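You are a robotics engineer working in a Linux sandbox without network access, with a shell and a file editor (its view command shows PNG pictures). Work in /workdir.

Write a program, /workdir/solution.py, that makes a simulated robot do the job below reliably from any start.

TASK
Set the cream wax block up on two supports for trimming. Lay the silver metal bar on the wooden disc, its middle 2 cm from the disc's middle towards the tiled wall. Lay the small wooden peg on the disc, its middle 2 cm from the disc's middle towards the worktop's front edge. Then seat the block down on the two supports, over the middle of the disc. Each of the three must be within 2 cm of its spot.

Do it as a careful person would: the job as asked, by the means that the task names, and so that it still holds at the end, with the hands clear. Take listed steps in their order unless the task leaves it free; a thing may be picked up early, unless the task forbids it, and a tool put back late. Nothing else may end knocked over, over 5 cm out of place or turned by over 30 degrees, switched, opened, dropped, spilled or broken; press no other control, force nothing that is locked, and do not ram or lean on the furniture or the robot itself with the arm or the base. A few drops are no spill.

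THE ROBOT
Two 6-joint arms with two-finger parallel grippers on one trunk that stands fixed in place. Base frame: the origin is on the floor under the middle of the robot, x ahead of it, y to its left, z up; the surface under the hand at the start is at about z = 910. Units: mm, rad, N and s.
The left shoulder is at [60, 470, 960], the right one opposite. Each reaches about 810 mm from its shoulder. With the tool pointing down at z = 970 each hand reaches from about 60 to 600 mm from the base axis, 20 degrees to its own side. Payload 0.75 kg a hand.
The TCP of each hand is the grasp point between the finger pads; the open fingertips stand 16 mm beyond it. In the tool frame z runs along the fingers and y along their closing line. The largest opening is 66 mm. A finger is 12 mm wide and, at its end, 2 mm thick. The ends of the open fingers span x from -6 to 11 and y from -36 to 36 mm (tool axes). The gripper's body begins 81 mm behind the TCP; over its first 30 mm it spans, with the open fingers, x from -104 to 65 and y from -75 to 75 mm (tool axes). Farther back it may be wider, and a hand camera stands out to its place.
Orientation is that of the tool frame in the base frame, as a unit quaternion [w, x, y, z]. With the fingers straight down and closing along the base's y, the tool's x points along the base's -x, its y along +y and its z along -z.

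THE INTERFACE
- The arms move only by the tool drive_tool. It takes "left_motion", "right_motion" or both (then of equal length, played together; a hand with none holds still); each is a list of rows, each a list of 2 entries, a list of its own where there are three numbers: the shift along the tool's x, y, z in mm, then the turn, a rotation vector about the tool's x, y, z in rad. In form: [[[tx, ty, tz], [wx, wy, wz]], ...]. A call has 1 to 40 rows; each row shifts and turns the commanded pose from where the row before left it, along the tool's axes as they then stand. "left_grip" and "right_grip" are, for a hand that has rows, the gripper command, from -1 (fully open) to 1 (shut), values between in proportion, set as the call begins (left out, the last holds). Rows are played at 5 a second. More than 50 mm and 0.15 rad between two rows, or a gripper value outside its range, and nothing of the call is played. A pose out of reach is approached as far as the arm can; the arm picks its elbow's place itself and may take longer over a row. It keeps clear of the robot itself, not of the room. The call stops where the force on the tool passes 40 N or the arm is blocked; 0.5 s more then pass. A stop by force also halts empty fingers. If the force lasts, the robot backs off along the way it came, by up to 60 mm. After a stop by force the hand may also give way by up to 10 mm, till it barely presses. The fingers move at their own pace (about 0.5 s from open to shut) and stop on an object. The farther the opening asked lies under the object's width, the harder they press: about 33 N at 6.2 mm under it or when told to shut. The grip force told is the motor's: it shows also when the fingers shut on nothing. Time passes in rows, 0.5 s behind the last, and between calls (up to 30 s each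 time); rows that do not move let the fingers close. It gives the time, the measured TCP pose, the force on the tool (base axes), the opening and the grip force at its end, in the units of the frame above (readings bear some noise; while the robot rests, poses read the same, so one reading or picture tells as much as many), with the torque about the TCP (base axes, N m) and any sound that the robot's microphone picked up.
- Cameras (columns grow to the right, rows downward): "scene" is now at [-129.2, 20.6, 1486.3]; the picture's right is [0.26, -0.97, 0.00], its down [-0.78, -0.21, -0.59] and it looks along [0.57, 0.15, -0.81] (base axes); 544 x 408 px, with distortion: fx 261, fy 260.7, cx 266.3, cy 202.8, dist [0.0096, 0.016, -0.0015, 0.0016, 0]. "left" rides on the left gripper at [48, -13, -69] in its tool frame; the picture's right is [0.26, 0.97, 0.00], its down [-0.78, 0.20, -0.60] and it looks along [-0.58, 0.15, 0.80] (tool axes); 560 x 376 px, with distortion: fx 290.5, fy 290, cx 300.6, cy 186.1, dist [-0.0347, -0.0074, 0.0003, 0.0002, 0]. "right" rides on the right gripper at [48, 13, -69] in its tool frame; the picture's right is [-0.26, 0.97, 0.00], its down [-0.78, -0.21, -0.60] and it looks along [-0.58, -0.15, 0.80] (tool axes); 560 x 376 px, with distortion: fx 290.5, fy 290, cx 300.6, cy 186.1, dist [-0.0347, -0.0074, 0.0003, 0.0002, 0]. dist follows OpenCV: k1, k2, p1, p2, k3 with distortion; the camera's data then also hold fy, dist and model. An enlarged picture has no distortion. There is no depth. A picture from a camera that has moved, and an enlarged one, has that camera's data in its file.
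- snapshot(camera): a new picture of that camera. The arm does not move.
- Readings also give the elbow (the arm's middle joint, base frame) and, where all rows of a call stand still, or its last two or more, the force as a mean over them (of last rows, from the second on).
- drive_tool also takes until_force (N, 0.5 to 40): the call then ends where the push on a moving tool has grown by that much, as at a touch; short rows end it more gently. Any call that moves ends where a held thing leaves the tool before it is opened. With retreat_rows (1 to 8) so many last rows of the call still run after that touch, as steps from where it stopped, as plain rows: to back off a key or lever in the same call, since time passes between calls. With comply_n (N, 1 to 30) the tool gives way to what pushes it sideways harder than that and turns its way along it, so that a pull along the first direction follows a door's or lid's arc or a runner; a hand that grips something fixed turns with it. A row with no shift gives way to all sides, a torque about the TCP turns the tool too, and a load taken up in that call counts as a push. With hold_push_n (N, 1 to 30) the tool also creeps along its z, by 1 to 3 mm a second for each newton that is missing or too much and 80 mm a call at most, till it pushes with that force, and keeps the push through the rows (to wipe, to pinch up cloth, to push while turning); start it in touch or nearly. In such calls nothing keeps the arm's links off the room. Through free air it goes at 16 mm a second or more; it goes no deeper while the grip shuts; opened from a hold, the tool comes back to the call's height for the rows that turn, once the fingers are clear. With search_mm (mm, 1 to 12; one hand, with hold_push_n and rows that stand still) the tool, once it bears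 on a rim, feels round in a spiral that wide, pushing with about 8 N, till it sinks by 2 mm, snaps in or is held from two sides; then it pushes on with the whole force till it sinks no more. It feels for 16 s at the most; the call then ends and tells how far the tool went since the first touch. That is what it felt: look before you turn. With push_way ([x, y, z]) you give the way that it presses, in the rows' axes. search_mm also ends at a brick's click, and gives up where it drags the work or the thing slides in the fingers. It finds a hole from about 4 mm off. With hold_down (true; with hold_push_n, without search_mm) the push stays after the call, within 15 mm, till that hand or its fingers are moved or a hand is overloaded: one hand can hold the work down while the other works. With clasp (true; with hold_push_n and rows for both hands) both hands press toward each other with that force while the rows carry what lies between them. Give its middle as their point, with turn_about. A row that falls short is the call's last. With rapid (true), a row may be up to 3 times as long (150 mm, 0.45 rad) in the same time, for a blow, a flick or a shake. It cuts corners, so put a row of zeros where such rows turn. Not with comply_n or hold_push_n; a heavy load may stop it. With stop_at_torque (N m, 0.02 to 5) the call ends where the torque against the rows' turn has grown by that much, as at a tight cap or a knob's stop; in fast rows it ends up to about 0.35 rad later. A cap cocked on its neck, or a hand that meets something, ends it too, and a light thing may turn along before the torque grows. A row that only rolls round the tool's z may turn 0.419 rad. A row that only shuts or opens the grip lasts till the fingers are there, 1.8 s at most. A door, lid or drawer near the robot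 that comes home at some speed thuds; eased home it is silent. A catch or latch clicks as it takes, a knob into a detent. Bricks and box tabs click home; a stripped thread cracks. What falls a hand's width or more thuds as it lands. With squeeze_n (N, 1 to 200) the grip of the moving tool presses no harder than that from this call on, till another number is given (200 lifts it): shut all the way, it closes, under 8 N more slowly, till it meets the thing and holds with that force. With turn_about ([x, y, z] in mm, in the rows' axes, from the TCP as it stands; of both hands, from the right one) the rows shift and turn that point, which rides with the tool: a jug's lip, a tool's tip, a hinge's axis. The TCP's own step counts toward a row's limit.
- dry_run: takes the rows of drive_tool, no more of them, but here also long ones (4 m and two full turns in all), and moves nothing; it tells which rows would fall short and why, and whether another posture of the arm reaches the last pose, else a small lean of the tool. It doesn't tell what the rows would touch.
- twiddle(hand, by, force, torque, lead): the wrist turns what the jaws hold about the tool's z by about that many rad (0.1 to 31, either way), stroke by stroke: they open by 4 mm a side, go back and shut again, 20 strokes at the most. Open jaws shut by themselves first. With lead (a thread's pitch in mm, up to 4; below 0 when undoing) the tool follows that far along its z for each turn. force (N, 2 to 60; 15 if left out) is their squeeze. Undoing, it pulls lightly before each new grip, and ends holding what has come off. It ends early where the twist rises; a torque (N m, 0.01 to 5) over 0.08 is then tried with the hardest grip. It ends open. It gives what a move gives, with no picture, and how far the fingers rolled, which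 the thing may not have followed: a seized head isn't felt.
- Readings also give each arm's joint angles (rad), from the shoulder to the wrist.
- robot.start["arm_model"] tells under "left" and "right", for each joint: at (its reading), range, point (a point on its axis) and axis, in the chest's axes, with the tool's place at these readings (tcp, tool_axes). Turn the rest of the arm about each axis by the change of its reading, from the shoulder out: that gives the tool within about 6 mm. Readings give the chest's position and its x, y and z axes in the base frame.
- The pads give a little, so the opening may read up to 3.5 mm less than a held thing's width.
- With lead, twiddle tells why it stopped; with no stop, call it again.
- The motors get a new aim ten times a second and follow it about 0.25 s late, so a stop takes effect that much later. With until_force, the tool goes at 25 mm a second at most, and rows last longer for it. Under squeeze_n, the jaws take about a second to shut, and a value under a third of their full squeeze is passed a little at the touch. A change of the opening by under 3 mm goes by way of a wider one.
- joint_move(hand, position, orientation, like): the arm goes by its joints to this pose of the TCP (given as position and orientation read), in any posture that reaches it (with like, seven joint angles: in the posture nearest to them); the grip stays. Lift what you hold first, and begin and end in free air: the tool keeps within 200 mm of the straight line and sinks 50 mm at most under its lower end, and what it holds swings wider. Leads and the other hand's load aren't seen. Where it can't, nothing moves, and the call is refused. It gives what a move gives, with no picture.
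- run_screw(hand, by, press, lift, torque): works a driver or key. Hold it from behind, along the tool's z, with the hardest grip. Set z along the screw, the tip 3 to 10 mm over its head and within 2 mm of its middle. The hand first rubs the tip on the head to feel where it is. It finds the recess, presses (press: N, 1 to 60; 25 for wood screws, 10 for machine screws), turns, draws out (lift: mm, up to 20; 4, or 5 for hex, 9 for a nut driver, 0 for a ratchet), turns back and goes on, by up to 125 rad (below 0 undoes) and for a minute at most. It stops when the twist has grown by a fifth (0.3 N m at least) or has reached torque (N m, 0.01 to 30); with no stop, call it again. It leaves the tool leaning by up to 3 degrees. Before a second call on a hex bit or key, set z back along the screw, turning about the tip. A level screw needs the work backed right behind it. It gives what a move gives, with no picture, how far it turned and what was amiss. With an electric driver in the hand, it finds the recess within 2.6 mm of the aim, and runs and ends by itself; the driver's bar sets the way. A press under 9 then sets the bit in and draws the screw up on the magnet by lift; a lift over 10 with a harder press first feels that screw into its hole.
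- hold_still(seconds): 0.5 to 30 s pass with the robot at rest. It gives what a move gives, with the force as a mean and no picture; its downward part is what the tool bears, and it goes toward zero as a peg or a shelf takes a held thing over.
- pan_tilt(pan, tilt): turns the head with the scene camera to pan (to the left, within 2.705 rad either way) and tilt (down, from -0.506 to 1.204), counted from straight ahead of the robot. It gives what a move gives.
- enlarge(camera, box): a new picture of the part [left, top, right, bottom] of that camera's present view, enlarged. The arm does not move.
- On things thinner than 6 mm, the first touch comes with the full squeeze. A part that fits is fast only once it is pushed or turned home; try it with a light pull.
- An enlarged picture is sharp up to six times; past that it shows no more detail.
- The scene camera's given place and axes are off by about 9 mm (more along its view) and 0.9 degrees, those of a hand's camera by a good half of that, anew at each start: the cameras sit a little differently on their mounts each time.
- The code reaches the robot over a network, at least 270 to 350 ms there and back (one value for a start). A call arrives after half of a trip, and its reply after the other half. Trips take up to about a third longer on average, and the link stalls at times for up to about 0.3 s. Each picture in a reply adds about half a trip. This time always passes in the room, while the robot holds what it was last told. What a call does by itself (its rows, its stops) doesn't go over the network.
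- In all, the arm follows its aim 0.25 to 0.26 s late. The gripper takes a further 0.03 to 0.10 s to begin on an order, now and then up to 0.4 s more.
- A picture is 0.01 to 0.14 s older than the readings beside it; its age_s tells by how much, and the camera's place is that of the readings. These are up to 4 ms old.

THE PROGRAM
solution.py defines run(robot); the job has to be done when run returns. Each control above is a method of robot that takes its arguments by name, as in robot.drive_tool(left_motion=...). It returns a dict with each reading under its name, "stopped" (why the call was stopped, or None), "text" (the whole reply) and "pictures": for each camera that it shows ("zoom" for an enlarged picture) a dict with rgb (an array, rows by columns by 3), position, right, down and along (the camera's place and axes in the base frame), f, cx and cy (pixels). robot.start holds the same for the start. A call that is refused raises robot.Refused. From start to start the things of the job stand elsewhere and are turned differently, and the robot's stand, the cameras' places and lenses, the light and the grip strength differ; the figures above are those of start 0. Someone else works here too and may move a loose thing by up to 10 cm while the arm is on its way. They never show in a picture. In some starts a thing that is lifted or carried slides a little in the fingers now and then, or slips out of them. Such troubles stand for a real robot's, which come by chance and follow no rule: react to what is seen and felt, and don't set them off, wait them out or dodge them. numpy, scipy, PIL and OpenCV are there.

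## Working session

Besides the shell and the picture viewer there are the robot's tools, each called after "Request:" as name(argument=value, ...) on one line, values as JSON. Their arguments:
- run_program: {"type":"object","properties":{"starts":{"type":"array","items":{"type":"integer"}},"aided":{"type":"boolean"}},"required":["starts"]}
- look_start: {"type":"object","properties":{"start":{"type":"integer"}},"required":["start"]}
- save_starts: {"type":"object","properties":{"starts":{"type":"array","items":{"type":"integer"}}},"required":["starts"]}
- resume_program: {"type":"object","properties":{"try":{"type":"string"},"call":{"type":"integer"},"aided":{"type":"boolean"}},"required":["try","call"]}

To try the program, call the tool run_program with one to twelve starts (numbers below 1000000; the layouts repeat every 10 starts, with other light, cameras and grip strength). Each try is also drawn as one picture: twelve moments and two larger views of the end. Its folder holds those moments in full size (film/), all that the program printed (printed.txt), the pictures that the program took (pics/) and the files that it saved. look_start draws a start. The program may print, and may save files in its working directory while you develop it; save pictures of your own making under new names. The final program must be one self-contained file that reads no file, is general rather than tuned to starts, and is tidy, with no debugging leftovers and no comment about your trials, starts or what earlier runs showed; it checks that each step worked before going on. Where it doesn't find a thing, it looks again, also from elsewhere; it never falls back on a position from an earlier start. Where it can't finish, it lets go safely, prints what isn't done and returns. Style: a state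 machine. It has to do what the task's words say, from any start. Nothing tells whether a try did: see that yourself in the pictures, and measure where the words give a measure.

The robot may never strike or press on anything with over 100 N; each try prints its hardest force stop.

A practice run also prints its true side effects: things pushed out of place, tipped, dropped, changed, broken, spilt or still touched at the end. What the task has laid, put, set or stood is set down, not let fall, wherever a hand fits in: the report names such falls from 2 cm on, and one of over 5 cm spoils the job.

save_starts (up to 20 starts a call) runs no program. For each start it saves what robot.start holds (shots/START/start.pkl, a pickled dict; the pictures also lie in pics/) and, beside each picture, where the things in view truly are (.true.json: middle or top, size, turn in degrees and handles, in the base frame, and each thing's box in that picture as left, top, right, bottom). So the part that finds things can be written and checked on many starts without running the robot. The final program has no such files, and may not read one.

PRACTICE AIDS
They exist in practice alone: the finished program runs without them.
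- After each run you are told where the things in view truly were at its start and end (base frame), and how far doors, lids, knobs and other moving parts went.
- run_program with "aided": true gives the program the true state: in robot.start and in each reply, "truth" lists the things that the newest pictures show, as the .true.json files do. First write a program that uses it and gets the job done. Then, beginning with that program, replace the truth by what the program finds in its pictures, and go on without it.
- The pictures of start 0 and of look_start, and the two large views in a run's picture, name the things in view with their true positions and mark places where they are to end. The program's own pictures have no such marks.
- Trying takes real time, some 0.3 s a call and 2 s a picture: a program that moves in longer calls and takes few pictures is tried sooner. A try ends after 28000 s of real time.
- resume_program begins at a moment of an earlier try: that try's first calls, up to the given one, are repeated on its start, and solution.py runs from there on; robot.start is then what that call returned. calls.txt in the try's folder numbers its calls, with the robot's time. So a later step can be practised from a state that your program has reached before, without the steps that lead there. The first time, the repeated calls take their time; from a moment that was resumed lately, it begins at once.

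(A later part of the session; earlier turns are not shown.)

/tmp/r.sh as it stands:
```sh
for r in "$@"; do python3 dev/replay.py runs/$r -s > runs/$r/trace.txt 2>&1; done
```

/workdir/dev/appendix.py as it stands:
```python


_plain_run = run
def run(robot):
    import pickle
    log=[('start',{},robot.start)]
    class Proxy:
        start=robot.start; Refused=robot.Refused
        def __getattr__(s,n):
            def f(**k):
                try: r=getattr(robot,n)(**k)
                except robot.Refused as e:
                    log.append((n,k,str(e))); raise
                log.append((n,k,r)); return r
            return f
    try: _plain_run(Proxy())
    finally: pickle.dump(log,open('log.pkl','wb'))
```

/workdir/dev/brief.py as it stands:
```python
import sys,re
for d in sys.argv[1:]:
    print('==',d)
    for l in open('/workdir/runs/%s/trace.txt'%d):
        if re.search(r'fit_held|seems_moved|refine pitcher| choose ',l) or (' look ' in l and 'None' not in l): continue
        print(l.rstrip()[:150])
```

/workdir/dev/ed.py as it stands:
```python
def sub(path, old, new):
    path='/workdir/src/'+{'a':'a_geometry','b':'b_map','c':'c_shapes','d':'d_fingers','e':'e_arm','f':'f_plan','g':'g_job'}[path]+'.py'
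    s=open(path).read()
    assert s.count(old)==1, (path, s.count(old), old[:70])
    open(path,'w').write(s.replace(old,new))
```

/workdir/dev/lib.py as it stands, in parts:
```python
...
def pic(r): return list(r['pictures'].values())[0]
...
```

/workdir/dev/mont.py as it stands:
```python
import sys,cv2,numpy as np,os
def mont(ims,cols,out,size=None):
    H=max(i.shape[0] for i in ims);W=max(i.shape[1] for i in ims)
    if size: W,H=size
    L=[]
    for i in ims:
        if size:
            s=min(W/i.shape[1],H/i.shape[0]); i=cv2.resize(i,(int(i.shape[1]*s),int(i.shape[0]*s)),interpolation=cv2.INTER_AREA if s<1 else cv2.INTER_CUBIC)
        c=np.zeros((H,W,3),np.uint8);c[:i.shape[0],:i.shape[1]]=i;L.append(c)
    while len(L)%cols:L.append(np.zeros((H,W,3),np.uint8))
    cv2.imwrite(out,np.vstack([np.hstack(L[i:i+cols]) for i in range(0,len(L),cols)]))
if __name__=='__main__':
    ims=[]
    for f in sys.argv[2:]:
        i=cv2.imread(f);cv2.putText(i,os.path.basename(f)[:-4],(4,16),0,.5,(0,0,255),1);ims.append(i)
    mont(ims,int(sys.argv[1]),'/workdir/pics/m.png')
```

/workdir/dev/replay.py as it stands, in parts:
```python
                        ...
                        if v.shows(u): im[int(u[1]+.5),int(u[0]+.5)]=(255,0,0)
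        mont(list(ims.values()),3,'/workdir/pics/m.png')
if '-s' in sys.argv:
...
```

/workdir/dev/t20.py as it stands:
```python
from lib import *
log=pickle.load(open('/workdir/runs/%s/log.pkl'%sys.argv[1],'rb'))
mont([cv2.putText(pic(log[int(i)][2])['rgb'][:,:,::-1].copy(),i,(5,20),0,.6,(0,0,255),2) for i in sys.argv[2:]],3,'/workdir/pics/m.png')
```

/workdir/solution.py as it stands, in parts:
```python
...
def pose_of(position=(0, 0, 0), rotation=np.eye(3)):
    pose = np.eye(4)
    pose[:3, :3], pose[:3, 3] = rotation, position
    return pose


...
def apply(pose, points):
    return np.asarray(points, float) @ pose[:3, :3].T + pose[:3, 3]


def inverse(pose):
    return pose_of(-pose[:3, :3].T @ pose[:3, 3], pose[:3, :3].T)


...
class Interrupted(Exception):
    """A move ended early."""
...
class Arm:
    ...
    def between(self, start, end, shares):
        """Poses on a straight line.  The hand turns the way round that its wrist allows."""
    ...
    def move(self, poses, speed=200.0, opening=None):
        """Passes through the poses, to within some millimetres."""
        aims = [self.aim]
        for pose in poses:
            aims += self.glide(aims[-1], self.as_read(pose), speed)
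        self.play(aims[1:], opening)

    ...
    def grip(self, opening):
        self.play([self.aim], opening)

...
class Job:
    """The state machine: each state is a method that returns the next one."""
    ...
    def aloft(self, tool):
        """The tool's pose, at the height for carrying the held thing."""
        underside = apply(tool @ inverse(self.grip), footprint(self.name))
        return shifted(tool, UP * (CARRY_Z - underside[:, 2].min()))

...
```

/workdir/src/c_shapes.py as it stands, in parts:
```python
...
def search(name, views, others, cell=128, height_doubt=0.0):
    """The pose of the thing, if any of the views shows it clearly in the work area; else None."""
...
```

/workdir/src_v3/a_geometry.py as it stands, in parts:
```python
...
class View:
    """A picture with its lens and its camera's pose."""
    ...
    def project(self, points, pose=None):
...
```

```bash
cd /workdir && cat > /tmp/e.py <<'E'
from ed import sub
sub('f','''    over_gap = bar @ pose_of([0, 0.55 * apply(inverse(bar), things["peg"][:3, 3])[1], 0])
''','''    (along, _, _), (_, across, _) = apply(inverse(bar), [spot, things["peg"][:3, 3]])
    over_gap = bar @ pose_of([np.clip(along, -2, 2), 0.55 * across, 0])
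''')
E
PYTHONPATH=dev python3 /tmp/e.py; cp -r src src_v4
cat > dev/exp_drop.py <<'E'

_dropped=set()
_carry=Job.carry
def carry(s):
    if s.name in _dropped or s.aside is not None: return _carry(s)
    _dropped.add(s.name)
    rng=np.random.default_rng(int(abs(sum(s.robot.start['right_position'])+sum(s.robot.start['left_position']))*10)+len(_dropped))
    a=s.aloft(s.arm.pose);b=s.aloft(s.place.tool)
    d=np.linalg.norm((a-b)[:2,3]);f=1-rng.uniform(15,100)/d
    s.arm.move([a]+s.arm.between(a,b,[f]),speed=130)
    s.arm.grip(min(s.arm.opening+14,66))
    print('test drop',s.name,round(d*(1-f)))
    raise Interrupted('test drop')
Job.carry=carry
E
cat src/*.py dev/exp_drop.py dev/appendix.py > solution.py; python3 -c "import solution"; sh /tmp/r.sh 012_start41; grep -B2 -A4 "Looking" runs/012_start41/trace.txt | cut -c1-170
```

```text
    43 look l 217 [-3.0 4.2 5.9 -2.4 2.6 3.3]
    43 refine peg [456.2 110.6 910.9] yaw 90 tilt 3 d [-0.7 2.3 0.9] sup 0.08 shown 1.00 like 0.03
Looking again: the peg is not where it was.
    50 refine peg [460.2 109.9 910.0] yaw 91 tilt 0 d [-1.4 -1.8 0.0] sup 0.07 shown 1.00 like 0.50
50 t116 choose disc[642.6 213.7 910.0]0 block[479.7 215.5 910.0]0 peg[402.2 181.9 910.0]80 pitcher[677.9 381.2 910.0]-0 bar[663.0 213.6 924.0]-69
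50 t116 approach peg left pick [402.3 182.5 932.2] (h-100 l22 r0) place [621.0 208.3 946.7] (h-69 l22 r9) aside=False
    53 look l 182 [-3.2 2.7 6.2 -2.4 2.3 3.6]
```

Request:
run_program(starts=[43,45,48,49], aided=true)

```text
start 43: the program ran to its end; ended at 280 s after 137 calls; force stops 0; side effects: none; picture: runs/013_start43/film.png
truly, at the start (base frame, mm): wick centring bar middle [335.0, -64.0, 916.0], turned 90.0 degrees; large wooden lid middle [466.0, 148.0, 917.0], turned 90.0 degrees; plain wooden peg middle [492.0, -21.0, 915.0], turned 180.0 degrees; soy wax block middle [318.0, 317.0, 924.0], turned 180.0 degrees; used pitcher middle [542.0, 406.0, 966.0], turned 110.0 degrees
truly, at the end (base frame, mm): wick centring bar middle [486.0, 149.0, 930.0], turned 90.0 degrees; large wooden lid middle [465.0, 148.0, 917.0], turned 90.0 degrees; plain wooden peg middle [445.0, 148.0, 929.0], turned -179.0 degrees; soy wax block middle [461.0, 148.0, 949.0], turned 91.0 degrees; microwave time dial middle [441.0, 672.0, 1007.0], turned to -0.0 degrees (shut 0.0, open 330.0); used pitcher middle [542.0, 406.0, 966.0], turned 110.0 degrees; microwave stop button middle [450.0, 694.0, 899.0], slid to -0.0 (shut 0.0, open 2.0)
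truly, parts that move: microwave time dial turns from 0 (shut) to 330 (open) degrees: -0 at the start, -0 to -0 on the way, -0 at the end; microwave start button slides from 0 (shut) to 2 (open) mm: -0 at the start, -0 to -0 on the way, -0 at the end; microwave stop button slides from 0 (shut) to 2 (open) mm: -0 at the start, -0 to -0 on the way, -0 at the end; wash-up unit cupboard door turns from 0 (shut) to 94 (open) degrees: 0 at the start, 0 to 0 on the way, 0 at the end
test drop bar 39
Stopped in 'carry': test drop
Looking again: the move was cut short.
test drop peg 90
Stopped in 'carry': test drop
Looking again: the move was cut short.
test drop block 94
Stopped in 'carry': test drop
Looking again: the move was cut short.
Done: the block is seated on the bar and the peg.

start 45: the program ran to its end; ended at 171 s after 58 calls; force stops 0; side effects: none; picture: runs/013_start45/film.png
truly, at the start (base frame, mm): wick centring bar middle [495.0, -185.0, 918.0], turned 90.0 degrees; large wooden lid middle [438.0, 33.0, 917.0], turned 90.0 degrees; plain wooden peg middle [352.0, -131.0, 915.0], turned 180.0 degrees; soy wax block middle [323.0, 57.0, 924.0], turned 180.0 degrees; used pitcher middle [509.0, 298.0, 966.0], turned 110.0 degrees
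truly, at the end (base frame, mm): wick centring bar middle [503.0, -44.0, 921.0], turned 42.0 degrees; large wooden lid middle [438.0, 33.0, 917.0], turned 90.0 degrees; plain wooden peg middle [352.0, -131.0, 915.0], turned 180.0 degrees; soy wax block middle [323.0, 57.0, 924.0], turned 180.0 degrees; used pitcher middle [509.0, 298.0, 966.0], turned 110.0 degrees; microwave stop button middle [450.0, 694.0, 899.0], slid to -0.0 (shut 0.0, open 2.0)
truly, parts that move: microwave stop button slides from 0 (shut) to 2 (open) mm: -0 at the start, -0 to -0 on the way, -0 at the end; tap spout turns from 0 (shut) to 60 (open) degrees: 0 at the start, 0 to 0 on the way, 0 at the end; tap lever turns from 0 (shut) to 40 (open) degrees: -0 at the start, -0 to -0 on the way, -0 at the end; microwave time dial turns from 0 (shut) to 330 (open) degrees: -0 at the start, -0 to -0 on the way, -0 at the end
test drop bar 61
Stopped in 'carry': test drop
Looking again: the move was cut short.
Not done (not found: bar): the bar is not in place, the peg is not in place, the block is not in place

start 48: the program ran to its end; ended at 353 s after 172 calls; force stops 0; side effects: none; picture: runs/013_start48/film.png
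truly, at the start (base frame, mm): wick centring bar middle [390.0, -58.0, 916.0], turned 90.0 degrees; large wooden lid middle [516.0, 117.0, 917.0], turned 90.0 degrees; plain wooden peg middle [391.0, 207.0, 915.0], turned 180.0 degrees; soy wax block middle [464.0, 283.0, 924.0], turned 180.0 degrees; used pitcher middle [509.0, 469.0, 966.0], turned 110.0 degrees; microwave time dial middle [441.0, 672.0, 1007.0], turned to -0.0 degrees (shut 0.0, open 330.0); microwave start button middle [450.0, 650.0, 899.0], slid to -0.0 (shut 0.0, open 2.0); microwave stop button middle [450.0, 694.0, 899.0], slid to -0.0 (shut 0.0, open 2.0); dish brush middle [798.0, 300.0, 930.0], turned 90.0 degrees
truly, at the end (base frame, mm): wick centring bar middle [533.0, 115.0, 930.0], turned 94.0 degrees; large wooden lid middle [516.0, 117.0, 917.0], turned 90.0 degrees; plain wooden peg middle [496.0, 115.0, 929.0], turned 5.0 degrees; soy wax block middle [508.0, 114.0, 949.0], turned 94.0 degrees; used pitcher middle [509.0, 469.0, 966.0], turned 110.0 degrees; microwave stop button middle [450.0, 694.0, 899.0], slid to -0.0 (shut 0.0, open 2.0)
truly, parts that move: microwave time dial turns from 0 (shut) to 330 (open) degrees: -0 at the start, -0 to -0 on the way, -0 at the end; microwave start button slides from 0 (shut) to 2 (open) mm: -0 at the start, -0 to -0 on the way, -0 at the end; microwave stop button slides from 0 (shut) to 2 (open) mm: -0 at the start, -0 to -0 on the way, -0 at the end; wash-up unit cupboard door turns from 0 (shut) to 94 (open) degrees: 0 at the start, 0 to 0 on the way, 0 at the end
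test drop bar 95
Stopped in 'carry': test drop
Looking again: the move was cut short.
Stopped in 'carry': stopped in row 6 (left hand): the held thing left the tool; the commanded pose is now the measured one
Looking again: the move was cut short.
test drop peg 22
Stopped in 'carry': test drop
Looking again: the move was cut short.
test drop block 47
Stopped in 'carry': test drop
Looking again: the move was cut short.
Looking again: the block is not where it was.
Done: the block is seated on the bar and the peg.

start 49: the program ran to its end; ended at 329 s after 159 calls; force stops 0; side effects: none; picture: runs/013_start49/film.png
truly, at the start (base frame, mm): wick centring bar middle [558.0, -105.0, 916.0], turned 90.0 degrees; large wooden lid middle [482.0, 48.0, 917.0], turned 90.0 degrees; plain wooden peg middle [434.0, -135.0, 915.0], turned 180.0 degrees; soy wax block middle [515.0, 203.0, 924.0], turned 180.0 degrees; used pitcher middle [606.0, 356.0, 966.0], turned 110.0 degrees
truly, at the end (base frame, mm): wick centring bar middle [504.0, 46.0, 930.0], turned 96.0 degrees; large wooden lid middle [482.0, 48.0, 917.0], turned 90.0 degrees; plain wooden peg middle [464.0, 44.0, 929.0], turned -174.0 degrees; soy wax block middle [481.0, 46.0, 949.0], turned 95.0 degrees; microwave start button middle [450.0, 600.0, 899.0], slid to -0.0 (shut 0.0, open 2.0); used pitcher middle [606.0, 356.0, 966.0], turned 110.0 degrees
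truly, parts that move: microwave time dial turns from 0 (shut) to 330 (open) degrees: -0 at the start, -0 to -0 on the way, -0 at the end; microwave start button slides from 0 (shut) to 2 (open) mm: -0 at the start, -0 to -0 on the way, -0 at the end; microwave stop button slides from 0 (shut) to 2 (open) mm: -0 at the start, -0 to -0 on the way, -0 at the end
test drop bar 17
Stopped in 'carry': test drop
Looking again: the move was cut short.
test drop peg 27
Stopped in 'carry': test drop
Looking again: the move was cut short.
test drop block 30
Stopped in 'carry': test drop
Looking again: the move was cut short.
Done: the block is seated on the bar and the peg.
```

```bash
cd /workdir && (sh /tmp/r.sh 013_start43 013_start48 & sh /tmp/r.sh 013_start45 013_start49; wait); cat > dev/t25.py <<'E'
from lib import *
# overview picture nearest the drop, after each stop
import re
ims=[]
for d in sys.argv[1:]:
    log=pickle.load(open('/workdir/runs/%s/log.pkl'%d,'rb'))
    t=open('/workdir/runs/%s/trace.txt'%d).read();disc=np.array([float(x) for x in re.search(r'disc\[([^\]]*)\]',t)[1].split()])
    i=12
    while i<len(log)-6:
        if all(l[0]=='enlarge' for l in log[i:i+6]) and log[i+6][0]!='enlarge':
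            best=min(range(i,i+6),key=lambda k:np.linalg.norm(View(pic(log[k][2])).project(disc)-[272,204]))
            p=pic(log[best][2]);c=View(p).project(disc).astype(int)
            im=np.pad(p['rgb'],((100,100),(130,130),(0,0)))[c[1]:c[1]+200,c[0]:c[0]+260,::-1]
            ims.append(cv2.putText(cv2.resize(im,None,fx=1.3,fy=1.3),'%s %d'%(d[9:],best),(2,14),0,.5,(0,0,255),1));i+=6
        i+=1
mont(ims,5,'/workdir/pics/m.png')
E
cd dev; python3 t25.py 013_start43 013_start45 013_start48 013_start49; python3 brief.py 013_start48 | tail -12
```

```text
test drop block 47
Stopped in 'carry': test drop
Looking again: the move was cut short.
   142 refine disc [527.1 123.5 910.0] yaw -0 tilt 0 d [0.1 0.1 -0.0] sup 0.68 shown 0.88 like 0.84
142 t286 approach block left pick [494.3 189.0 946.0] (h-48 l21 r-2) place [390.0 70.5 931.0] (h-90 l-0 r0) aside=True
   145 refine block [498.1 183.7 921.5] yaw 134 tilt 28 d [-1.8 -0.0 -4.3] sup 0.38 shown 0.99 like 0.22
Looking again: the block is not where it was.
   152 refine block [491.5 180.9 925.3] yaw 133 tilt 28 d [-0.9 6.8 -0.0] sup 0.34 shown 0.97 like 0.50
   152 refine peg [496.2 123.9 934.1] yaw 89 tilt 18 d [0.4 -0.7 0.0] sup 0.55 shown 1.00 like 0.97
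152 t306 approach block left pick [518.1 237.0 933.0] (h-42 l16 r-0) place [521.2 121.7 958.3] (h-86 l16 r4) aside=False
164 t336 set_down [520.0 121.0 958.9] (h-86 l16 r7)
Done: the block is seated on the bar and the peg.
```

View /workdir/pics/m.png

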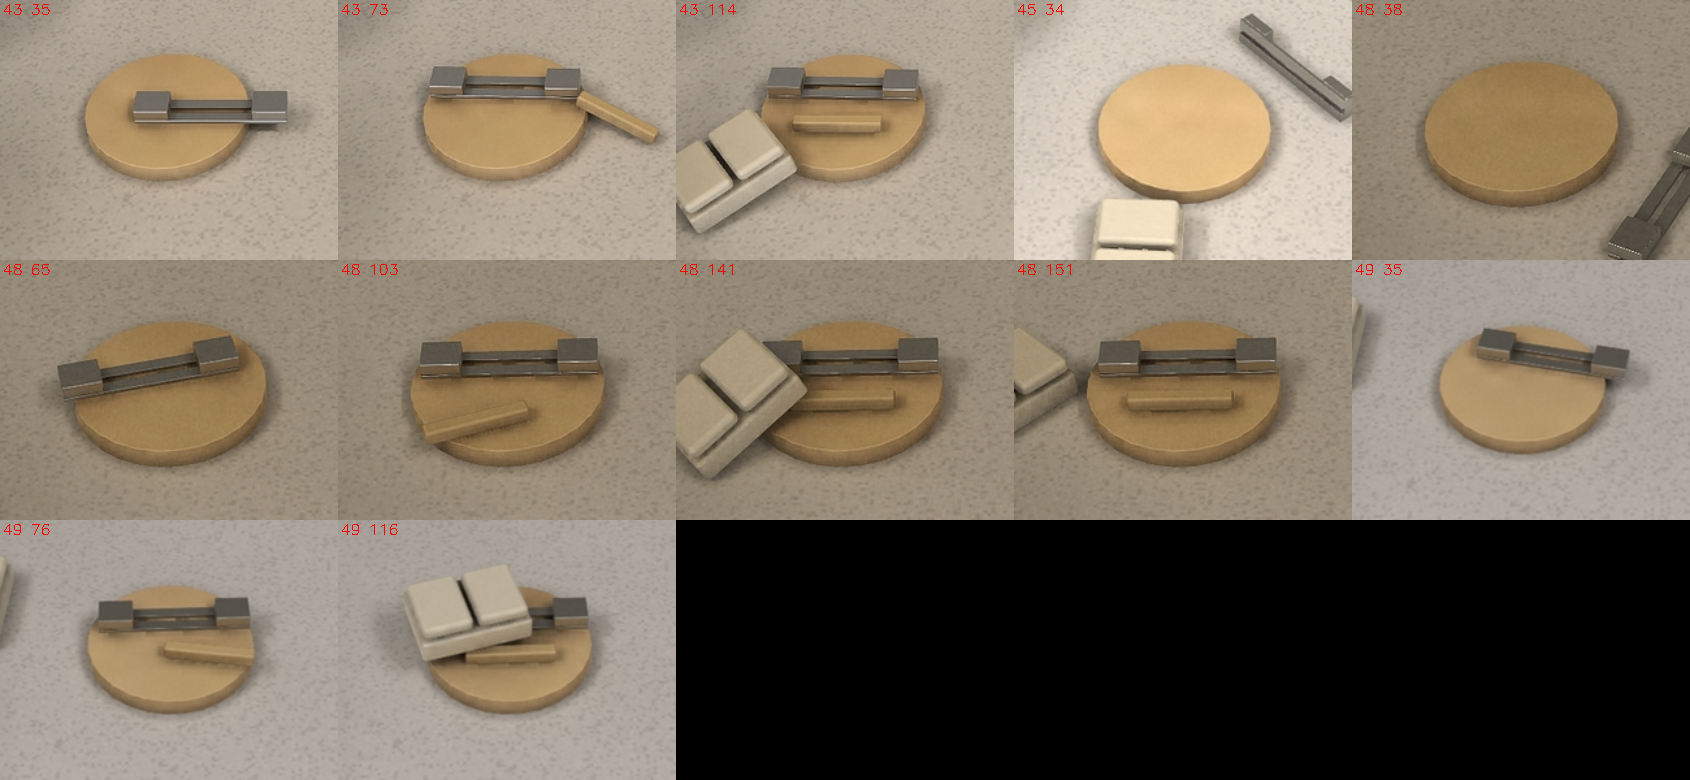

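```bash
cd /workdir && wc -l src/*.py && cat src/a_geometry.py src/b_map.py
```

```text
  176 src/a_geometry.py
  106 src/b_map.py
  359 src/c_shapes.py
   63 src/d_fingers.py
  228 src/e_arm.py
  231 src/f_plan.py
  467 src/g_job.py
 1630 total
"""Sets a wax block up on two supports, a metal bar and a wooden peg, on a wooden disc.

The head camera finds the things by their outlines and maps the worktop's speckle.
Each hand camera finds its own true pose on that map, which corrects the arm's
readings.  A state machine takes each thing through find, plan, approach, grasp,
carry, set down and check, and goes back a step wherever a check fails.

Lengths are in mm.  Poses are 4 x 4 matrices in the base frame.
"""
import itertools
from collections import Counter, namedtuple

import cv2
import numpy as np
from numpy.lib.stride_tricks import sliding_window_view
from scipy.optimize import least_squares, linprog
from scipy.spatial import cKDTree
from scipy.spatial.transform import Rotation

WORKTOP_Z = 910.0
WORK_AREA = ((255.0, -420.0), (765.0, 540.0))    # corners of the part that is searched
MAP_AREA = ((240.0, -480.0), (860.0, 600.0))
TO_WALL = np.array([1.0, 0.0, 0.0])
UP = np.array([0.0, 0.0, 1.0])


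# ---------------------------------------------------------------- geometry

def pose_of(position=(0, 0, 0), rotation=np.eye(3)):
    pose = np.eye(4)
    pose[:3, :3], pose[:3, 3] = rotation, position
    return pose


def turn(axis, degrees):
    """Rotation matrix about the axis 'x', 'y' or 'z'."""
    return rotation_of(np.eye(3)["xyz".index(axis)] * np.radians(degrees))


def rotation_of(vector):
    return cv2.Rodrigues(np.array(vector, float))[0]


def vector_of(rotation):
    return Rotation.from_matrix(rotation).as_rotvec()


def apply(pose, points):
    return np.asarray(points, float) @ pose[:3, :3].T + pose[:3, 3]


def inverse(pose):
    return pose_of(-pose[:3, :3].T @ pose[:3, 3], pose[:3, :3].T)


def shifted(pose, shift):
    return pose_of(pose[:3, 3] + shift, pose[:3, :3])


def nudged(pose, step):
    """The pose shifted by step[:3] and turned about its own origin by step[3:] (base axes)."""
    return pose_of(pose[:3, 3] + step[:3], rotation_of(step[3:]) @ pose[:3, :3])


def step_between(start, end):
    return np.r_[end[:3, 3] - start[:3, 3], vector_of(end[:3, :3] @ start[:3, :3].T)]


def yaw_of(pose):
    return np.degrees(np.arctan2(pose[1, 0], pose[0, 0]))


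def tilt_of(pose):
    return np.degrees(np.arccos(np.clip(pose[2, 2], -1, 1)))


def levelled(pose, z):
    """The pose laid flat at this height."""
    return pose_of([*pose[:2, 3], z], turn("z", yaw_of(pose)))


def half_turn(degrees):
    """The angle of a line, brought into -90 .. 90 degrees."""
    return (degrees + 90) % 180 - 90


def unit(vectors):
    return vectors / np.maximum(np.linalg.norm(vectors, axis=-1, keepdims=True), 1e-9)


def ramp(value, zero_at, one_at):
    return np.clip((value - zero_at) / (one_at - zero_at), 0, 1)


def blur(image, sigma):
    return cv2.GaussianBlur(image.astype(np.float32), (0, 0), sigma)


def grown(mask, radius):
    kernel = cv2.getStructuringElement(cv2.MORPH_ELLIPSE, (2 * radius + 1,) * 2)
    return cv2.dilate(mask.astype(np.uint8), kernel) > 0


def onto_level(eye, points, z):
    """Where the rays from the eye through the points meet the level plane at z."""
    rays = points - eye
    return eye + rays * ((z - eye[2]) / rays[..., 2:])


def box_points(x, y, z, spacing=20.0):
    axes = [np.linspace(low, high, int(np.ceil((high - low) / spacing)) + 1) for low, high in (x, y, z)]
    return np.array(list(itertools.product(*axes)))


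def level_grid(low, high, step, z):
    """Points of a level plane: rows run along x, columns along y."""
    x, y = np.meshgrid(np.arange(low[0], high[0], step), np.arange(low[1], high[1], step),
                       indexing="ij")
    return np.stack([x, y, np.full(x.shape, z)], axis=-1)


# ---------------------------------------------------------------- pictures

def robot_mask(light):
    """Where the robot hides the room: wide black areas that come in from the picture's rim."""
    black = ~grown(light > np.percentile(light, 80) - 0.9, 3)
    _, labels = cv2.connectedComponents(black.astype(np.uint8))
    at_rim = np.r_[labels[0], labels[-1], labels[:, 0], labels[:, -1]]
    return grown(black & np.isin(labels, at_rim), 6).astype(np.float32)


class View:
    """A picture with its lens and its camera's pose."""

    def __init__(self, picture):
        axes = np.array([picture["right"], picture["down"], picture["along"]]).T
        self.pose = pose_of(picture["position"], Rotation.from_matrix(axes).as_matrix())
        self.focal = np.array([picture["f"], picture.get("fy", picture["f"])])
        self.centre = np.array([picture["cx"], picture["cy"]])
        self.dist = np.array(picture.get("dist", np.zeros(5)), float)
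        red, green, blue = np.moveaxis(np.log(blur(picture["rgb"], 0.8) + 8), -1, 0)
        # Brightness and two hues, as logarithms: light and colour cast only shift them.
        self.colour = np.dstack([(red + 2 * green + blue) / 4, red - green, green - blue])
        self.size = np.array(red.shape[::-1])
        self.robot = robot_mask(self.colour[..., 0])

    @property
    def eye(self):
        return self.pose[:3, 3]

    def project(self, points, pose=None):
        local = apply(inverse(self.pose if pose is None else pose), points)
        depth = np.maximum(local[..., 2], 1e-3)
        x, y = local[..., 0] / depth, local[..., 1] / depth
        k1, k2, p1, p2, k3 = self.dist
        r2 = np.minimum(x * x + y * y, 3.0)
        gain = 1 + r2 * (k1 + r2 * (k2 + r2 * k3))
        x, y = np.clip(x, -5, 5), np.clip(y, -5, 5)
        bent = np.stack([x * gain + 2 * p1 * x * y + p2 * (r2 + 2 * x * x),
                         y * gain + 2 * p2 * x * y + p1 * (r2 + 2 * y * y)], axis=-1)
        return bent * self.focal + self.centre

    def shows(self, pixels, margin=2):
        return np.all((pixels >= margin) & (pixels <= self.size - 1 - margin), axis=-1)

    def scale_at(self, points):
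        """Pixels per mm at these points."""
        return self.focal[0] / np.maximum((points - self.eye) @ self.pose[:3, 2], 1.0)


def sample(image, pixels):
    """The image's values at a two-dimensional array of pixel positions."""
    return cv2.remap(image, pixels.astype(np.float32), None, cv2.INTER_LINEAR,
                     borderMode=cv2.BORDER_REPLICATE)


# ---------------------------------------------------------------- the worktop as a map

def speckle(view, grid):
    """The worktop's speckle seen from above, at even contrast, and where it shows."""
    pixels = view.project(grid)
    rays = view.eye - grid
    resolved = view.scale_at(grid) * rays[..., 2] / np.linalg.norm(rays, axis=-1) > 0.3
    light = sample(view.colour[..., 0], pixels)
    edges = np.abs(blur(light, 1.0) - blur(light, 3.5)) > 0.1
    valid = ~grown(edges | ~view.shows(pixels) | (sample(view.robot, pixels) > 0), 3) & resolved
    weight = blur(valid, 3.0) + 1e-3
    pattern = (blur(light, 0.7) - blur(light * valid, 3.0) / weight) * valid
    contrast = np.sqrt(blur(pattern ** 2, 8.0) / (blur(valid, 8.0) + 1e-3) + 0.004 ** 2)
    return np.clip(pattern / contrast, -2.5, 2.5).astype(np.float32), valid


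class SpeckleMap:
    """The worktop's speckle at 1 mm a pixel; tells where a hand camera truly is."""

    PATCH = 28

    def __init__(self, views):
        self.grid = level_grid(*MAP_AREA, 1.0, WORKTOP_Z)
        patterns, valid = zip(*(speckle(view, self.grid) for view in views))
        self.pattern = (np.sum(patterns, 0) / np.maximum(np.sum(valid, 0), 1)).astype(np.float32)

    def matches(self, view, reach):
        """Pairs of worktop points: where the view's pose puts a patch, and where the map has it."""
        pattern, valid = speckle(view, self.grid)
        padded = np.pad(self.pattern, reach)
        size, stride = self.PATCH, self.PATCH // 2
        cover = cv2.boxFilter(valid.astype(np.float32), -1, (size, size), anchor=(0, 0))
        seen, mapped = [], []
        for i, j in np.argwhere(cover[:-size:stride, :-size:stride] > 0.6) * stride:
            patch = pattern[i:i + size, j:j + size]
            window = padded[i:i + size + 2 * reach, j:j + size + 2 * reach]
            score = cv2.matchTemplate(window, patch, cv2.TM_CCORR) / (cover[i, j] * size * size)
            a, b = np.unravel_index(score.argmax(), score.shape)
            if score[a, b] > 0.3 and 0 < a < 2 * reach and 0 < b < 2 * reach:
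                shift = [a + peak_offset(*score[a - 1:a + 2, b]) - reach,
                         b + peak_offset(*score[a, b - 1:b + 2]) - reach, 0]
                seen.append(self.grid[i, j] + [(size - 1) / 2, (size - 1) / 2, 0])
                mapped.append(seen[-1] + shift)
        return np.array(seen), np.array(mapped)

    def locate(self, view):
        """Corrects the view's pose.  Gives the matched pixels and map points, or None."""
        given = view.pose
        for reach, tolerance in ((60, 3.0), (12, 2.0), (4, 1.2)):
            seen, mapped = self.matches(view, reach)
            agree = agreeing(seen, mapped, tolerance)
            if agree.sum() < (7 if reach > 4 else max(14, len(seen) / 2)):
                view.pose = given
                return None
            pixels, points = view.project(seen[agree]), mapped[agree]
            view.pose = camera_from_points(view, given, pixels, points)[0]
        return pixels, points


def peak_offset(before, peak, after):
    """Where the parabola through three values peaks, counted from the middle one."""
    return 0.5 * (after - before) / np.maximum(2 * peak - before - after, 1e-6)


def agreeing(seen, mapped, tolerance):
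    """Which of the matches agree on one view of a plane."""
    if len(seen) < 7:
        return np.zeros(len(seen), bool)
    _, mask = cv2.findHomography(seen[:, :2], mapped[:, :2], cv2.RANSAC, tolerance,
                                 maxIters=20000, confidence=0.999)
    return mask.ravel() > 0


def camera_from_points(view, expected, pixels, points):
    """The camera pose near the expected one that shows the points at the pixels; its misfit."""
    scale = view.scale_at(points)[:, None]
    doubt = np.array([15, 15, 15, 0.08, 0.08, 0.08])

    def misfit(step):
        error = (view.project(points, nudged(expected, step)) - pixels) / scale
        return np.r_[error.ravel() / 0.3, step / doubt]

    fit = least_squares(misfit, step_between(expected, view.pose), x_scale=doubt, loss="soft_l1")
    return nudged(expected, fit.x), fit.fun[:-6]


def levelling(head_eye, sightings):
    """The small turn of the head camera that makes its map agree with the hand cameras' views."""
    pivot = np.vstack([points for _, _, points in sightings]).mean(0)

    def correction(tilt):
        rotation = rotation_of([*tilt, 0])
        return pose_of(pivot - rotation @ pivot, rotation)

    def misfit(unknowns):
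        move, errors = correction(unknowns[:2]), [unknowns[:2] / 0.02]
        for (view, pixels, points), step in zip(sightings, unknowns[2:].reshape(-1, 6)):
            points = onto_level(apply(move, head_eye), apply(move, points), WORKTOP_Z)
            error = view.project(points, nudged(view.pose, step)) - pixels
            errors.append((error / view.scale_at(points)[:, None]).ravel() / 0.3)
        return np.concatenate(errors)

    fit = least_squares(misfit, np.zeros(2 + 6 * len(sightings)), x_scale="jac", loss="soft_l1")
    return correction(fit.x[:2])
```

```bash
cd /workdir && cat src/c_shapes.py
```

```text
# ---------------------------------------------------------------- the things' shapes

class Part:
    """A convex part: the hull of some points, rounded off by a radius."""

    def __init__(self, core, radius, is_box=False):
        self.core, self.radius, self.is_box = np.array(core, float), radius, is_box
        self.low, self.high = self.core.min(0) - radius, self.core.max(0) + radius

    def lies_at(self, points):
        """Which of the points are over, in or under this part (all in the thing's frame)."""
        if not self.is_box:
            return np.linalg.norm(points[:, :2], axis=1) < self.high[0]
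        return np.all(((points > self.low) & (points < self.high))[:, :2], axis=1)

    def hides(self, points, eye):
        """Which of the points lie behind or inside this part (all in the thing's frame)."""
        if not self.is_box:
            return np.zeros(len(points), bool)
        rays = eye - points + 1e-9
        low = (self.core.min(0) - 0.8 * self.radius - points) / rays
        high = (self.core.max(0) + 0.8 * self.radius - points) / rays
        return np.maximum(np.minimum(low, high).max(1), 0) < np.maximum(low, high).min(1)


def box(x, y, z, radius):
    spans = [(low + radius, high - radius) for low, high in (x, y, z)]
    return Part(list(itertools.product(*spans)), radius, is_box=True)


def drum(diameter, z, radius):
    ring = (diameter / 2 - radius) * np.exp(2j * np.pi * np.arange(60) / 60)
    return Part([(p.real, p.imag, h) for h in (z[0] + radius, z[1] - radius) for p in ring], radius)


def wooden(tint):
    return ramp(tint[..., 1] + tint[..., 2], 0.22, 0.36) * ramp(tint[..., 1], 0.0, 0.06)


def creamy(tint):
    return (ramp(tint[..., 2], 0.03, 0.07) * ramp(tint[..., 1] + tint[..., 2], 0.36, 0.26)
            * ramp(tint[..., 0], -0.6, -0.3))


def silvery(tint):
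    return (ramp(np.abs(tint[..., 2]), 0.14, 0.07) * ramp(tint[..., 0], -1.3, -1.0)
            * (0.5 + 0.5 * ramp(np.abs(tint[..., 0]), 0.05, 0.25)))


def dark(tint):
    return ramp(tint[..., 0], -0.3, -0.6)


# A thing's frame: origin in the middle of its underside, x along its length, z up.
# 'likeness' rates a colour, given relative to the worktop's, from 0 to 1.
# 'sure' is the rating from which a search takes something for the thing.
Shape = namedtuple("Shape", "size parts likeness round sure", defaults=[0.72])

SHAPES = {
    "disc": Shape((120, 120, 14), [drum(119.4, (0, 14), 1.0)], wooden, True),
    "pitcher": Shape((124, 124, 112), [drum(116, (109, 112), 1.0)], dark, True, 0.55),    # its mouth
    "peg": Shape((64, 10, 10), [box((-32, 32), (-5, 5), (0, 10), 1.5)], wooden, False),
    "bar": Shape((110, 22, 12), [box((-55, -31), (-11, 11), (0, 12), 0.5),
                                 box((31, 55), (-11, 11), (0, 12), 0.5),
                                 box((-54, 54), (-11, 11), (0, 2.5), 0.5)], silvery, False),
    "block": Shape((80, 56, 28), [box((-38, -2), (-25, 25), (16, 28), 3.5),
                                  box((2, 38), (-25, 25), (16, 28), 3.5),
                                  box((-40, 40), (-28, 28), (0, 18), 3.5)], creamy, False),
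}
DISC_TOP = WORKTOP_Z + SHAPES["disc"].size[2]


def footprint(name, margin=0.0, spacing=3.0):
    """Points all over a thing's underside, in its own frame."""
    x, y = np.array(SHAPES[name].size[:2]) / 2 + margin
    return box_points((-x, x), (-y, y), (0, 0), spacing)


def resting_pose(name, pose, things):
    """How a thing comes to lie if it is let down there, onto the worktop or the other things."""
    pose, underside = levelled(pose, 0), footprint(name, margin=-3)
    ground = np.full(len(underside), WORKTOP_Z)
    for other, place in things.items():
        points = apply(inverse(levelled(place, 0)) @ pose, underside)
        for part in SHAPES[other].parts:
            ground = np.maximum(ground, part.lies_at(points) * (place[2, 3] + part.high[2]))
    slope_x, slope_y, z = linprog(UP, A_ub=-underside - UP, b_ub=-ground, bounds=(None, None)).x
    return pose @ pose_of(UP * z, rotation_of(np.arctan([slope_y, -slope_x, 0])))


def settled(name, pose, eye, things):
    """A pose seen from the eye, slid along the line of sight to where the thing can rest."""
    if SHAPES[name].round:
        return pose
    options = []
    for z in WORKTOP_Z + np.arange(0, 30, 2):
        below = {other: place for other, place in things.items()
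                 if other != name and place[2, 3] < z + 5}
        rest = resting_pose(name, pose_of(onto_level(eye, pose[:3, 3], z), pose[:3, :3]), below)
        options.append((abs(rest[2, 3] - z), rest))
    return min(options, key=lambda option: round(option[0], 1))[1]


def outline(shape, pose, eye, spacing):
    """Points on the shape's outline as seen from the eye, and their outward normals.

    Both are in the thing's frame.
    """
    eye = apply(inverse(pose), eye)
    pieces = []
    for part in shape.parts:
        along = unit(np.clip(eye, part.core.min(0), part.core.max(0)) - eye - 1e-6)
        across = unit(np.cross(along, np.eye(3)[np.abs(along).argmin()]))
        local = (part.core - eye) @ np.array([across, np.cross(along, across), along]).T
        flat = (local[:, :2] / local[:, 2:] * 1000).astype(np.float32)
        corners = part.core[cv2.convexHull(flat, returnPoints=False)[:, 0]]
        sides = np.roll(corners, -1, axis=0) - corners
        lengths = np.linalg.norm(np.cross(sides, unit(corners + sides / 2 - eye)), axis=1) + 1e-9
        ends = np.cumsum(lengths)
        way = np.arange(min(spacing, ends[-1]) / 2, ends[-1], spacing)
        side = np.searchsorted(ends, way)
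        points = corners[side] + sides[side] * (1 - (ends[side] - way) / lengths[side])[:, None]
        normals = unit(np.cross(sides[side], points - eye))
        normals *= np.sign(np.sum(normals * (points - part.core.mean(0)), axis=1))[:, None]
        points = points + normals * part.radius
        shown = np.ones(len(points), bool)
        for other in shape.parts:
            if other is not part:
                shown &= ~other.hides(points, eye)
        pieces.append((points, normals, shown))
    points, normals, shown = map(np.concatenate, zip(*pieces))
    return (points[shown], normals[shown]) if shown.any() else (points, normals)


def facing(normals):
    """Splits an outline into its ends and its sides: a mere line in a picture has no ends."""
    ends = np.abs(normals[:, 0]) > 0.3
    return ends, ~ends


def inner_points(shape):
    """Points well inside the thing (its own frame), where its colour is read."""
    return np.vstack([part.core.mean(0) + (part.core[::1 + len(part.core) // 16] - part.core.mean(0))
                      * share for part in shape.parts[:2] for share in (0.3, 0.7)])


# ---------------------------------------------------------------- finding things

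EDGE_WEIGHTS = np.array([1.0, 1.5, 2.0], np.float32)    # of brightness and the two hues
SEEN = 0.6    # rating from which a thing counts as seen where it is expected

# Doubts: how far a pose may be off, as shifts and turns in the thing's own axes.
ON_LEVEL = np.array([30, 30, 0.05, 0.002, 0.002, 0.5])    # it lies flat
TILTED = np.array([30, 30, 0.05, 0.1, 0.1, 0.5])          # it rests on an edge
UNSURE = np.array([30, 30, 5, 0.1, 0.1, 0.5])             # two views are to tell its height too
IN_HAND = np.array([10, 1.5, 5, 0.03, 0.3, 0.02])         # it is between the fingers

Marks = namedtuple("Marks", "view points normals found way weight in_sight")
Fit = namedtuple("Fit", "pose support shown likeness")


def doubt_about(pose):
    return TILTED if tilt_of(pose) > 1 else ON_LEVEL


def worktop_colour(view):
    """The worktop's colour in this picture: that of the least coloured of its bright pixels."""
    pixels = view.project(level_grid(*MAP_AREA, 6.0, WORKTOP_Z))
    colours = sample(view.colour, pixels)[view.shows(pixels) & (sample(view.robot, pixels) == 0)]
    if len(colours) < 20:
        colours = view.colour.reshape(-1, 3)
    warmth = colours[:, 1] + colours[:, 2]
    return np.median(colours[np.abs(warmth - np.percentile(warmth, 25)) < 0.08], axis=0)


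def unhidden(points, eye, others):
    """Which of the points none of the other things hides from the eye."""
    clear = np.ones(len(points), bool)
    for name, pose in others.items():
        for part in SHAPES[name].parts:
            clear &= ~part.hides(apply(inverse(pose), points), apply(inverse(pose), eye))
    return clear


def edges_near(view, points, normals, reach, others):
    """For outline points, the nearest clear edge in the picture within the reach (mm).

    Gives the edge's pixel, its direction, its weight and whether the point is in sight.
    """
    pixels = view.project(points)
    outward = view.project(points + normals) - pixels
    scale = np.maximum(np.linalg.norm(outward, axis=1), 1e-3)
    offsets = np.linspace(-reach, reach, 33)
    line = pixels[:, None] + outward[:, None] * offsets[:, None]
    gap = (outward * np.maximum(0.6, 1.2 / scale)[:, None])[:, None]
    jump = sample(view.colour, line + gap) - sample(view.colour, line - gap)
    strength = np.linalg.norm(jump * EDGE_WEIGHTS, axis=-1)
    inner = strength[:, 1:-1]
    peaks = (inner >= strength[:, :-2]) & (inner >= strength[:, 2:])
    rating = peaks * np.sqrt(inner) * (1 - 0.6 * np.abs(offsets[1:-1]) / reach)
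    rows, best = np.arange(len(points)), rating.argmax(1) + 1
    fine = peak_offset(strength[rows, best - 1], strength[rows, best], strength[rows, best + 1])
    offset = offsets[best] + np.clip(fine, -1, 1) * (offsets[1] - offsets[0])
    found = pixels + outward * offset[:, None]
    in_sight = view.shows(pixels, 4) & (sample(view.robot, np.stack([pixels, found])).max(0) == 0)
    in_sight &= unhidden(points, view.eye, others)
    weight = in_sight * peaks.any(1) * ramp(strength[rows, best], 0.03, 0.1)
    return found, outward / scale[:, None] ** 2, weight, in_sight


def fit_shape(shape, views, start, others, doubt=ON_LEVEL, reach=6.0):
    """Moves the shape from the start pose onto its outline in the views, where nothing hides it."""
    doubt = np.array([*doubt[:5], 0.001 if shape.round else doubt[5]])

    def moved_by(step):
        return start @ nudged(np.eye(4), step)

    step = np.zeros(6)
    for span in (reach, reach, 0.6 * reach, 3.0, 2.0, 2.0):
        pose = moved_by(step)
        marks = []
        for view in views:
            points, normals = outline(shape, pose, view.eye, 2.0)
            marks.append(Marks(view, points, normals, *edges_near(
                view, apply(pose, points), normals @ pose[:3, :3].T, span, others)))
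        weight = np.concatenate([mark.weight for mark in marks])

        def gaps(trial):
            moved = moved_by(trial)
            return np.concatenate([
                np.sum((mark.view.project(apply(moved, mark.points)) - mark.found) * mark.way, 1)
                for mark in marks])

        gap = gaps(step)
        slopes = np.array([gaps(step + 1e-4 * axis) - gap for axis in np.eye(6)]).T / 1e-4
        change = np.zeros(6)
        for _ in range(6):
            trust = weight / (1 + ((gap + slopes @ change) / (0.25 * span)) ** 2)
            change = np.linalg.solve((slopes.T * trust) @ slopes + np.diag(doubt ** -2.0),
                                     -slopes.T @ (trust * gap) - step / doubt ** 2)
        step = step + change
    pose = moved_by(step)
    in_sight = np.concatenate([mark.in_sight for mark in marks])
    on_edge = weight * ramp(np.abs(gaps(step)), 1.8, 0.9)
    ends, sides = (on_edge[group].sum() / max(in_sight[group].sum(), 4)
                   for group in facing(np.vstack([mark.normals for mark in marks])))
    return Fit(pose, np.sqrt(ends * sides), max(mark.in_sight.mean() for mark in marks),
               max(likeness_at(shape, view, pose, others) for view in views))


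def likeness_at(shape, view, pose, others):
    points = apply(pose, inner_points(shape))
    pixels = view.project(points)[None]
    in_sight = view.shows(pixels) & (sample(view.robot, pixels) == 0) & unhidden(points, view.eye, others)
    tint = sample(view.colour, pixels)[in_sight] - worktop_colour(view)
    return (shape.likeness(tint).sum() + 0.5) / (len(tint) + 1)


def rating_of(fit):
    return fit.support * ramp(fit.likeness, 0.0, 0.5) * ramp(fit.shown, 0.05, 0.3)


def candidates(shape, view, cell):
    """The best level pose of the shape in each cell of the work area, by outline and colour."""
    (low, high), z = WORK_AREA, WORKTOP_Z
    smooth = blur(view.colour * EDGE_WEIGHTS, 0.8)
    by_x, by_y = (cv2.Sobel(smooth, cv2.CV_32F, *order) / 2 for order in ((1, 0), (0, 1)))
    slack = np.ones((3, 3), np.uint8)
    edges = [cv2.dilate(ramp(np.linalg.norm(by_x * np.cos(a) + by_y * np.sin(a), axis=-1),
                             0.05, 0.25).astype(np.float32), slack)
             for a in np.arange(8) * np.pi / 8]
    layers = [edges[k] - 0.5 * edges[k - 4] for k in range(8)]
    layers.append(shape.likeness(view.colour - worktop_colour(view)).astype(np.float32))
    layers = [layer * (1 - view.robot) for layer in layers]
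    step, margin = 2.0, 150
    count, middle_z = int(cell / step), z + inner_points(shape)[:, 2].mean()
    found = []
    for x, y in itertools.product(np.arange(low[0], high[0], cell), np.arange(low[1], high[1], cell)):
        middle = np.array([x + cell / 2, y + cell / 2, z])
        pixels = view.project(level_grid((x - margin, y - margin),
                                         (x + cell + margin, y + cell + margin), step, middle_z))
        in_sight, rim = view.shows(pixels), int(margin / step)
        if not in_sight[rim:-rim, rim:-rim].any():
            continue
        stack = np.array([sample(layer, pixels) * in_sight for layer in layers])
        windows = sliding_window_view(stack, (count, count), axis=(1, 2))

        def gather(layer, points):
            """The layers' mean over the points, for each shift of them within the cell."""
            flat = onto_level(view.eye, points, middle_z)
            i, j = np.clip(np.round((flat - middle)[:, :2] / step) + rim, 0, 2 * rim).astype(int).T
            return windows[layer, i, j].sum(0) / max(len(points), 1)

        best = []
        for yaw in [0] if shape.round else range(0, 180, 5):
            pose = pose_of(middle, turn("z", yaw))
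            points, normals = outline(shape, pose, view.eye, 4.0)
            way = view.project(apply(pose, points + normals)) - view.project(apply(pose, points))
            layer = np.round(np.arctan2(way[:, 1], way[:, 0]) * 8 / np.pi).astype(int) % 8
            ends, sides = (np.maximum(gather(layer[group], apply(pose, points[group])), 0)
                           for group in facing(normals))
            score = np.sqrt(ends * sides) * (0.2 + gather(8, apply(pose, inner_points(shape))))
            i, j = np.unravel_index(score.argmax(), score.shape)
            best.append((score[i, j], pose_of((x + i * step, y + j * step, z), pose[:3, :3])))
        found.append(max(best, key=lambda entry: entry[0]))
    return found


def blends_in(name, pose):
    """The peg has the disc's colour, so that on the disc its outline is faint."""
    return name == "peg" and abs(pose[2, 3] - DISC_TOP) < 3


def peg_on_wood(views, near, reach):
    """The pose of the peg on the disc, by the dark line round its foot; None if there is none."""
    view = min(views, key=lambda view: np.linalg.norm(view.project(near) / view.size - 0.5))
    shape, side = SHAPES["peg"], 2 * reach + 1
    core, height, margin = shape.parts[0].core, shape.size[2], 70
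    middle = np.array([*near[:2], DISC_TOP + height])
    grid = level_grid(middle - reach - margin, middle + reach + margin + 0.5, 1.0, middle[2])
    tint = sample(view.colour, view.project(grid)) - worktop_colour(view)
    windows = sliding_window_view(np.float32([tint[..., 0], wooden(tint)]), (side, side), axis=(1, 2))

    def gather(points):
        """Brightness and woodenness at the points, for each shift of them within the reach."""
        flat = np.round(onto_level(view.eye, points, middle[2]) - middle)
        i, j, _ = np.clip(flat + margin, 0, 2 * margin).astype(int).T
        return windows[:, i, j]

    best, best_score = None, 0.57
    for yaw in range(0, 180, 3):
        pose = pose_of(middle - UP * height, turn("z", yaw))
        points, normals = outline(shape, pose, view.eye, 2.0)
        top, wood = gather(apply(pose, np.clip(points, core.min(0), core.max(0)) * [1, 1, 0] + UP * height))
        rim, beyond = (gather(apply(pose, points + gap * normals))[0] for gap in (0.8, 7.0))
        line = wood * ramp(top - rim, -0.02, 0.06) * (0.4 + 0.6 * ramp(beyond - rim, -0.02, 0.06))
        edges = [group & (sign * normals[:, axis] > 0)
                 for axis, group in enumerate(facing(normals)) for sign in (1, -1)]
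        score = blur(np.prod([line[edge].sum(0) / max(edge.sum(), 1) for edge in edges], 0) ** 0.25, 0.7)
        i, j = np.unravel_index(score.argmax(), score.shape)
        if score[i, j] > best_score:
            best, best_score = shifted(pose, [i - reach, j - reach, 0]), score[i, j]
    return best


def search(name, views, others, cell=128, height_doubt=0.0):
    """The pose of the thing, if any of the views shows it clearly in the work area; else None."""
    shape = SHAPES[name]
    found = [(score, pose, view) for view in views for score, pose in candidates(shape, view, cell)]
    found.sort(key=lambda entry: -entry[0])
    fits = []
    for _, pose, view in found[:8]:
        pose = settled(name, pose, view.eye, others)
        doubt = doubt_about(pose) + [0, 0, height_doubt, 0, 0, 0]
        fits.append(fit_shape(shape, [view], pose, others, doubt, reach=4.0))
    best = max(fits, key=lambda fit: rating_of(fit) * (1 + fit.shown), default=None)
    return best.pose if best and rating_of(best) > shape.sure and best.shown > 0.4 else None
```

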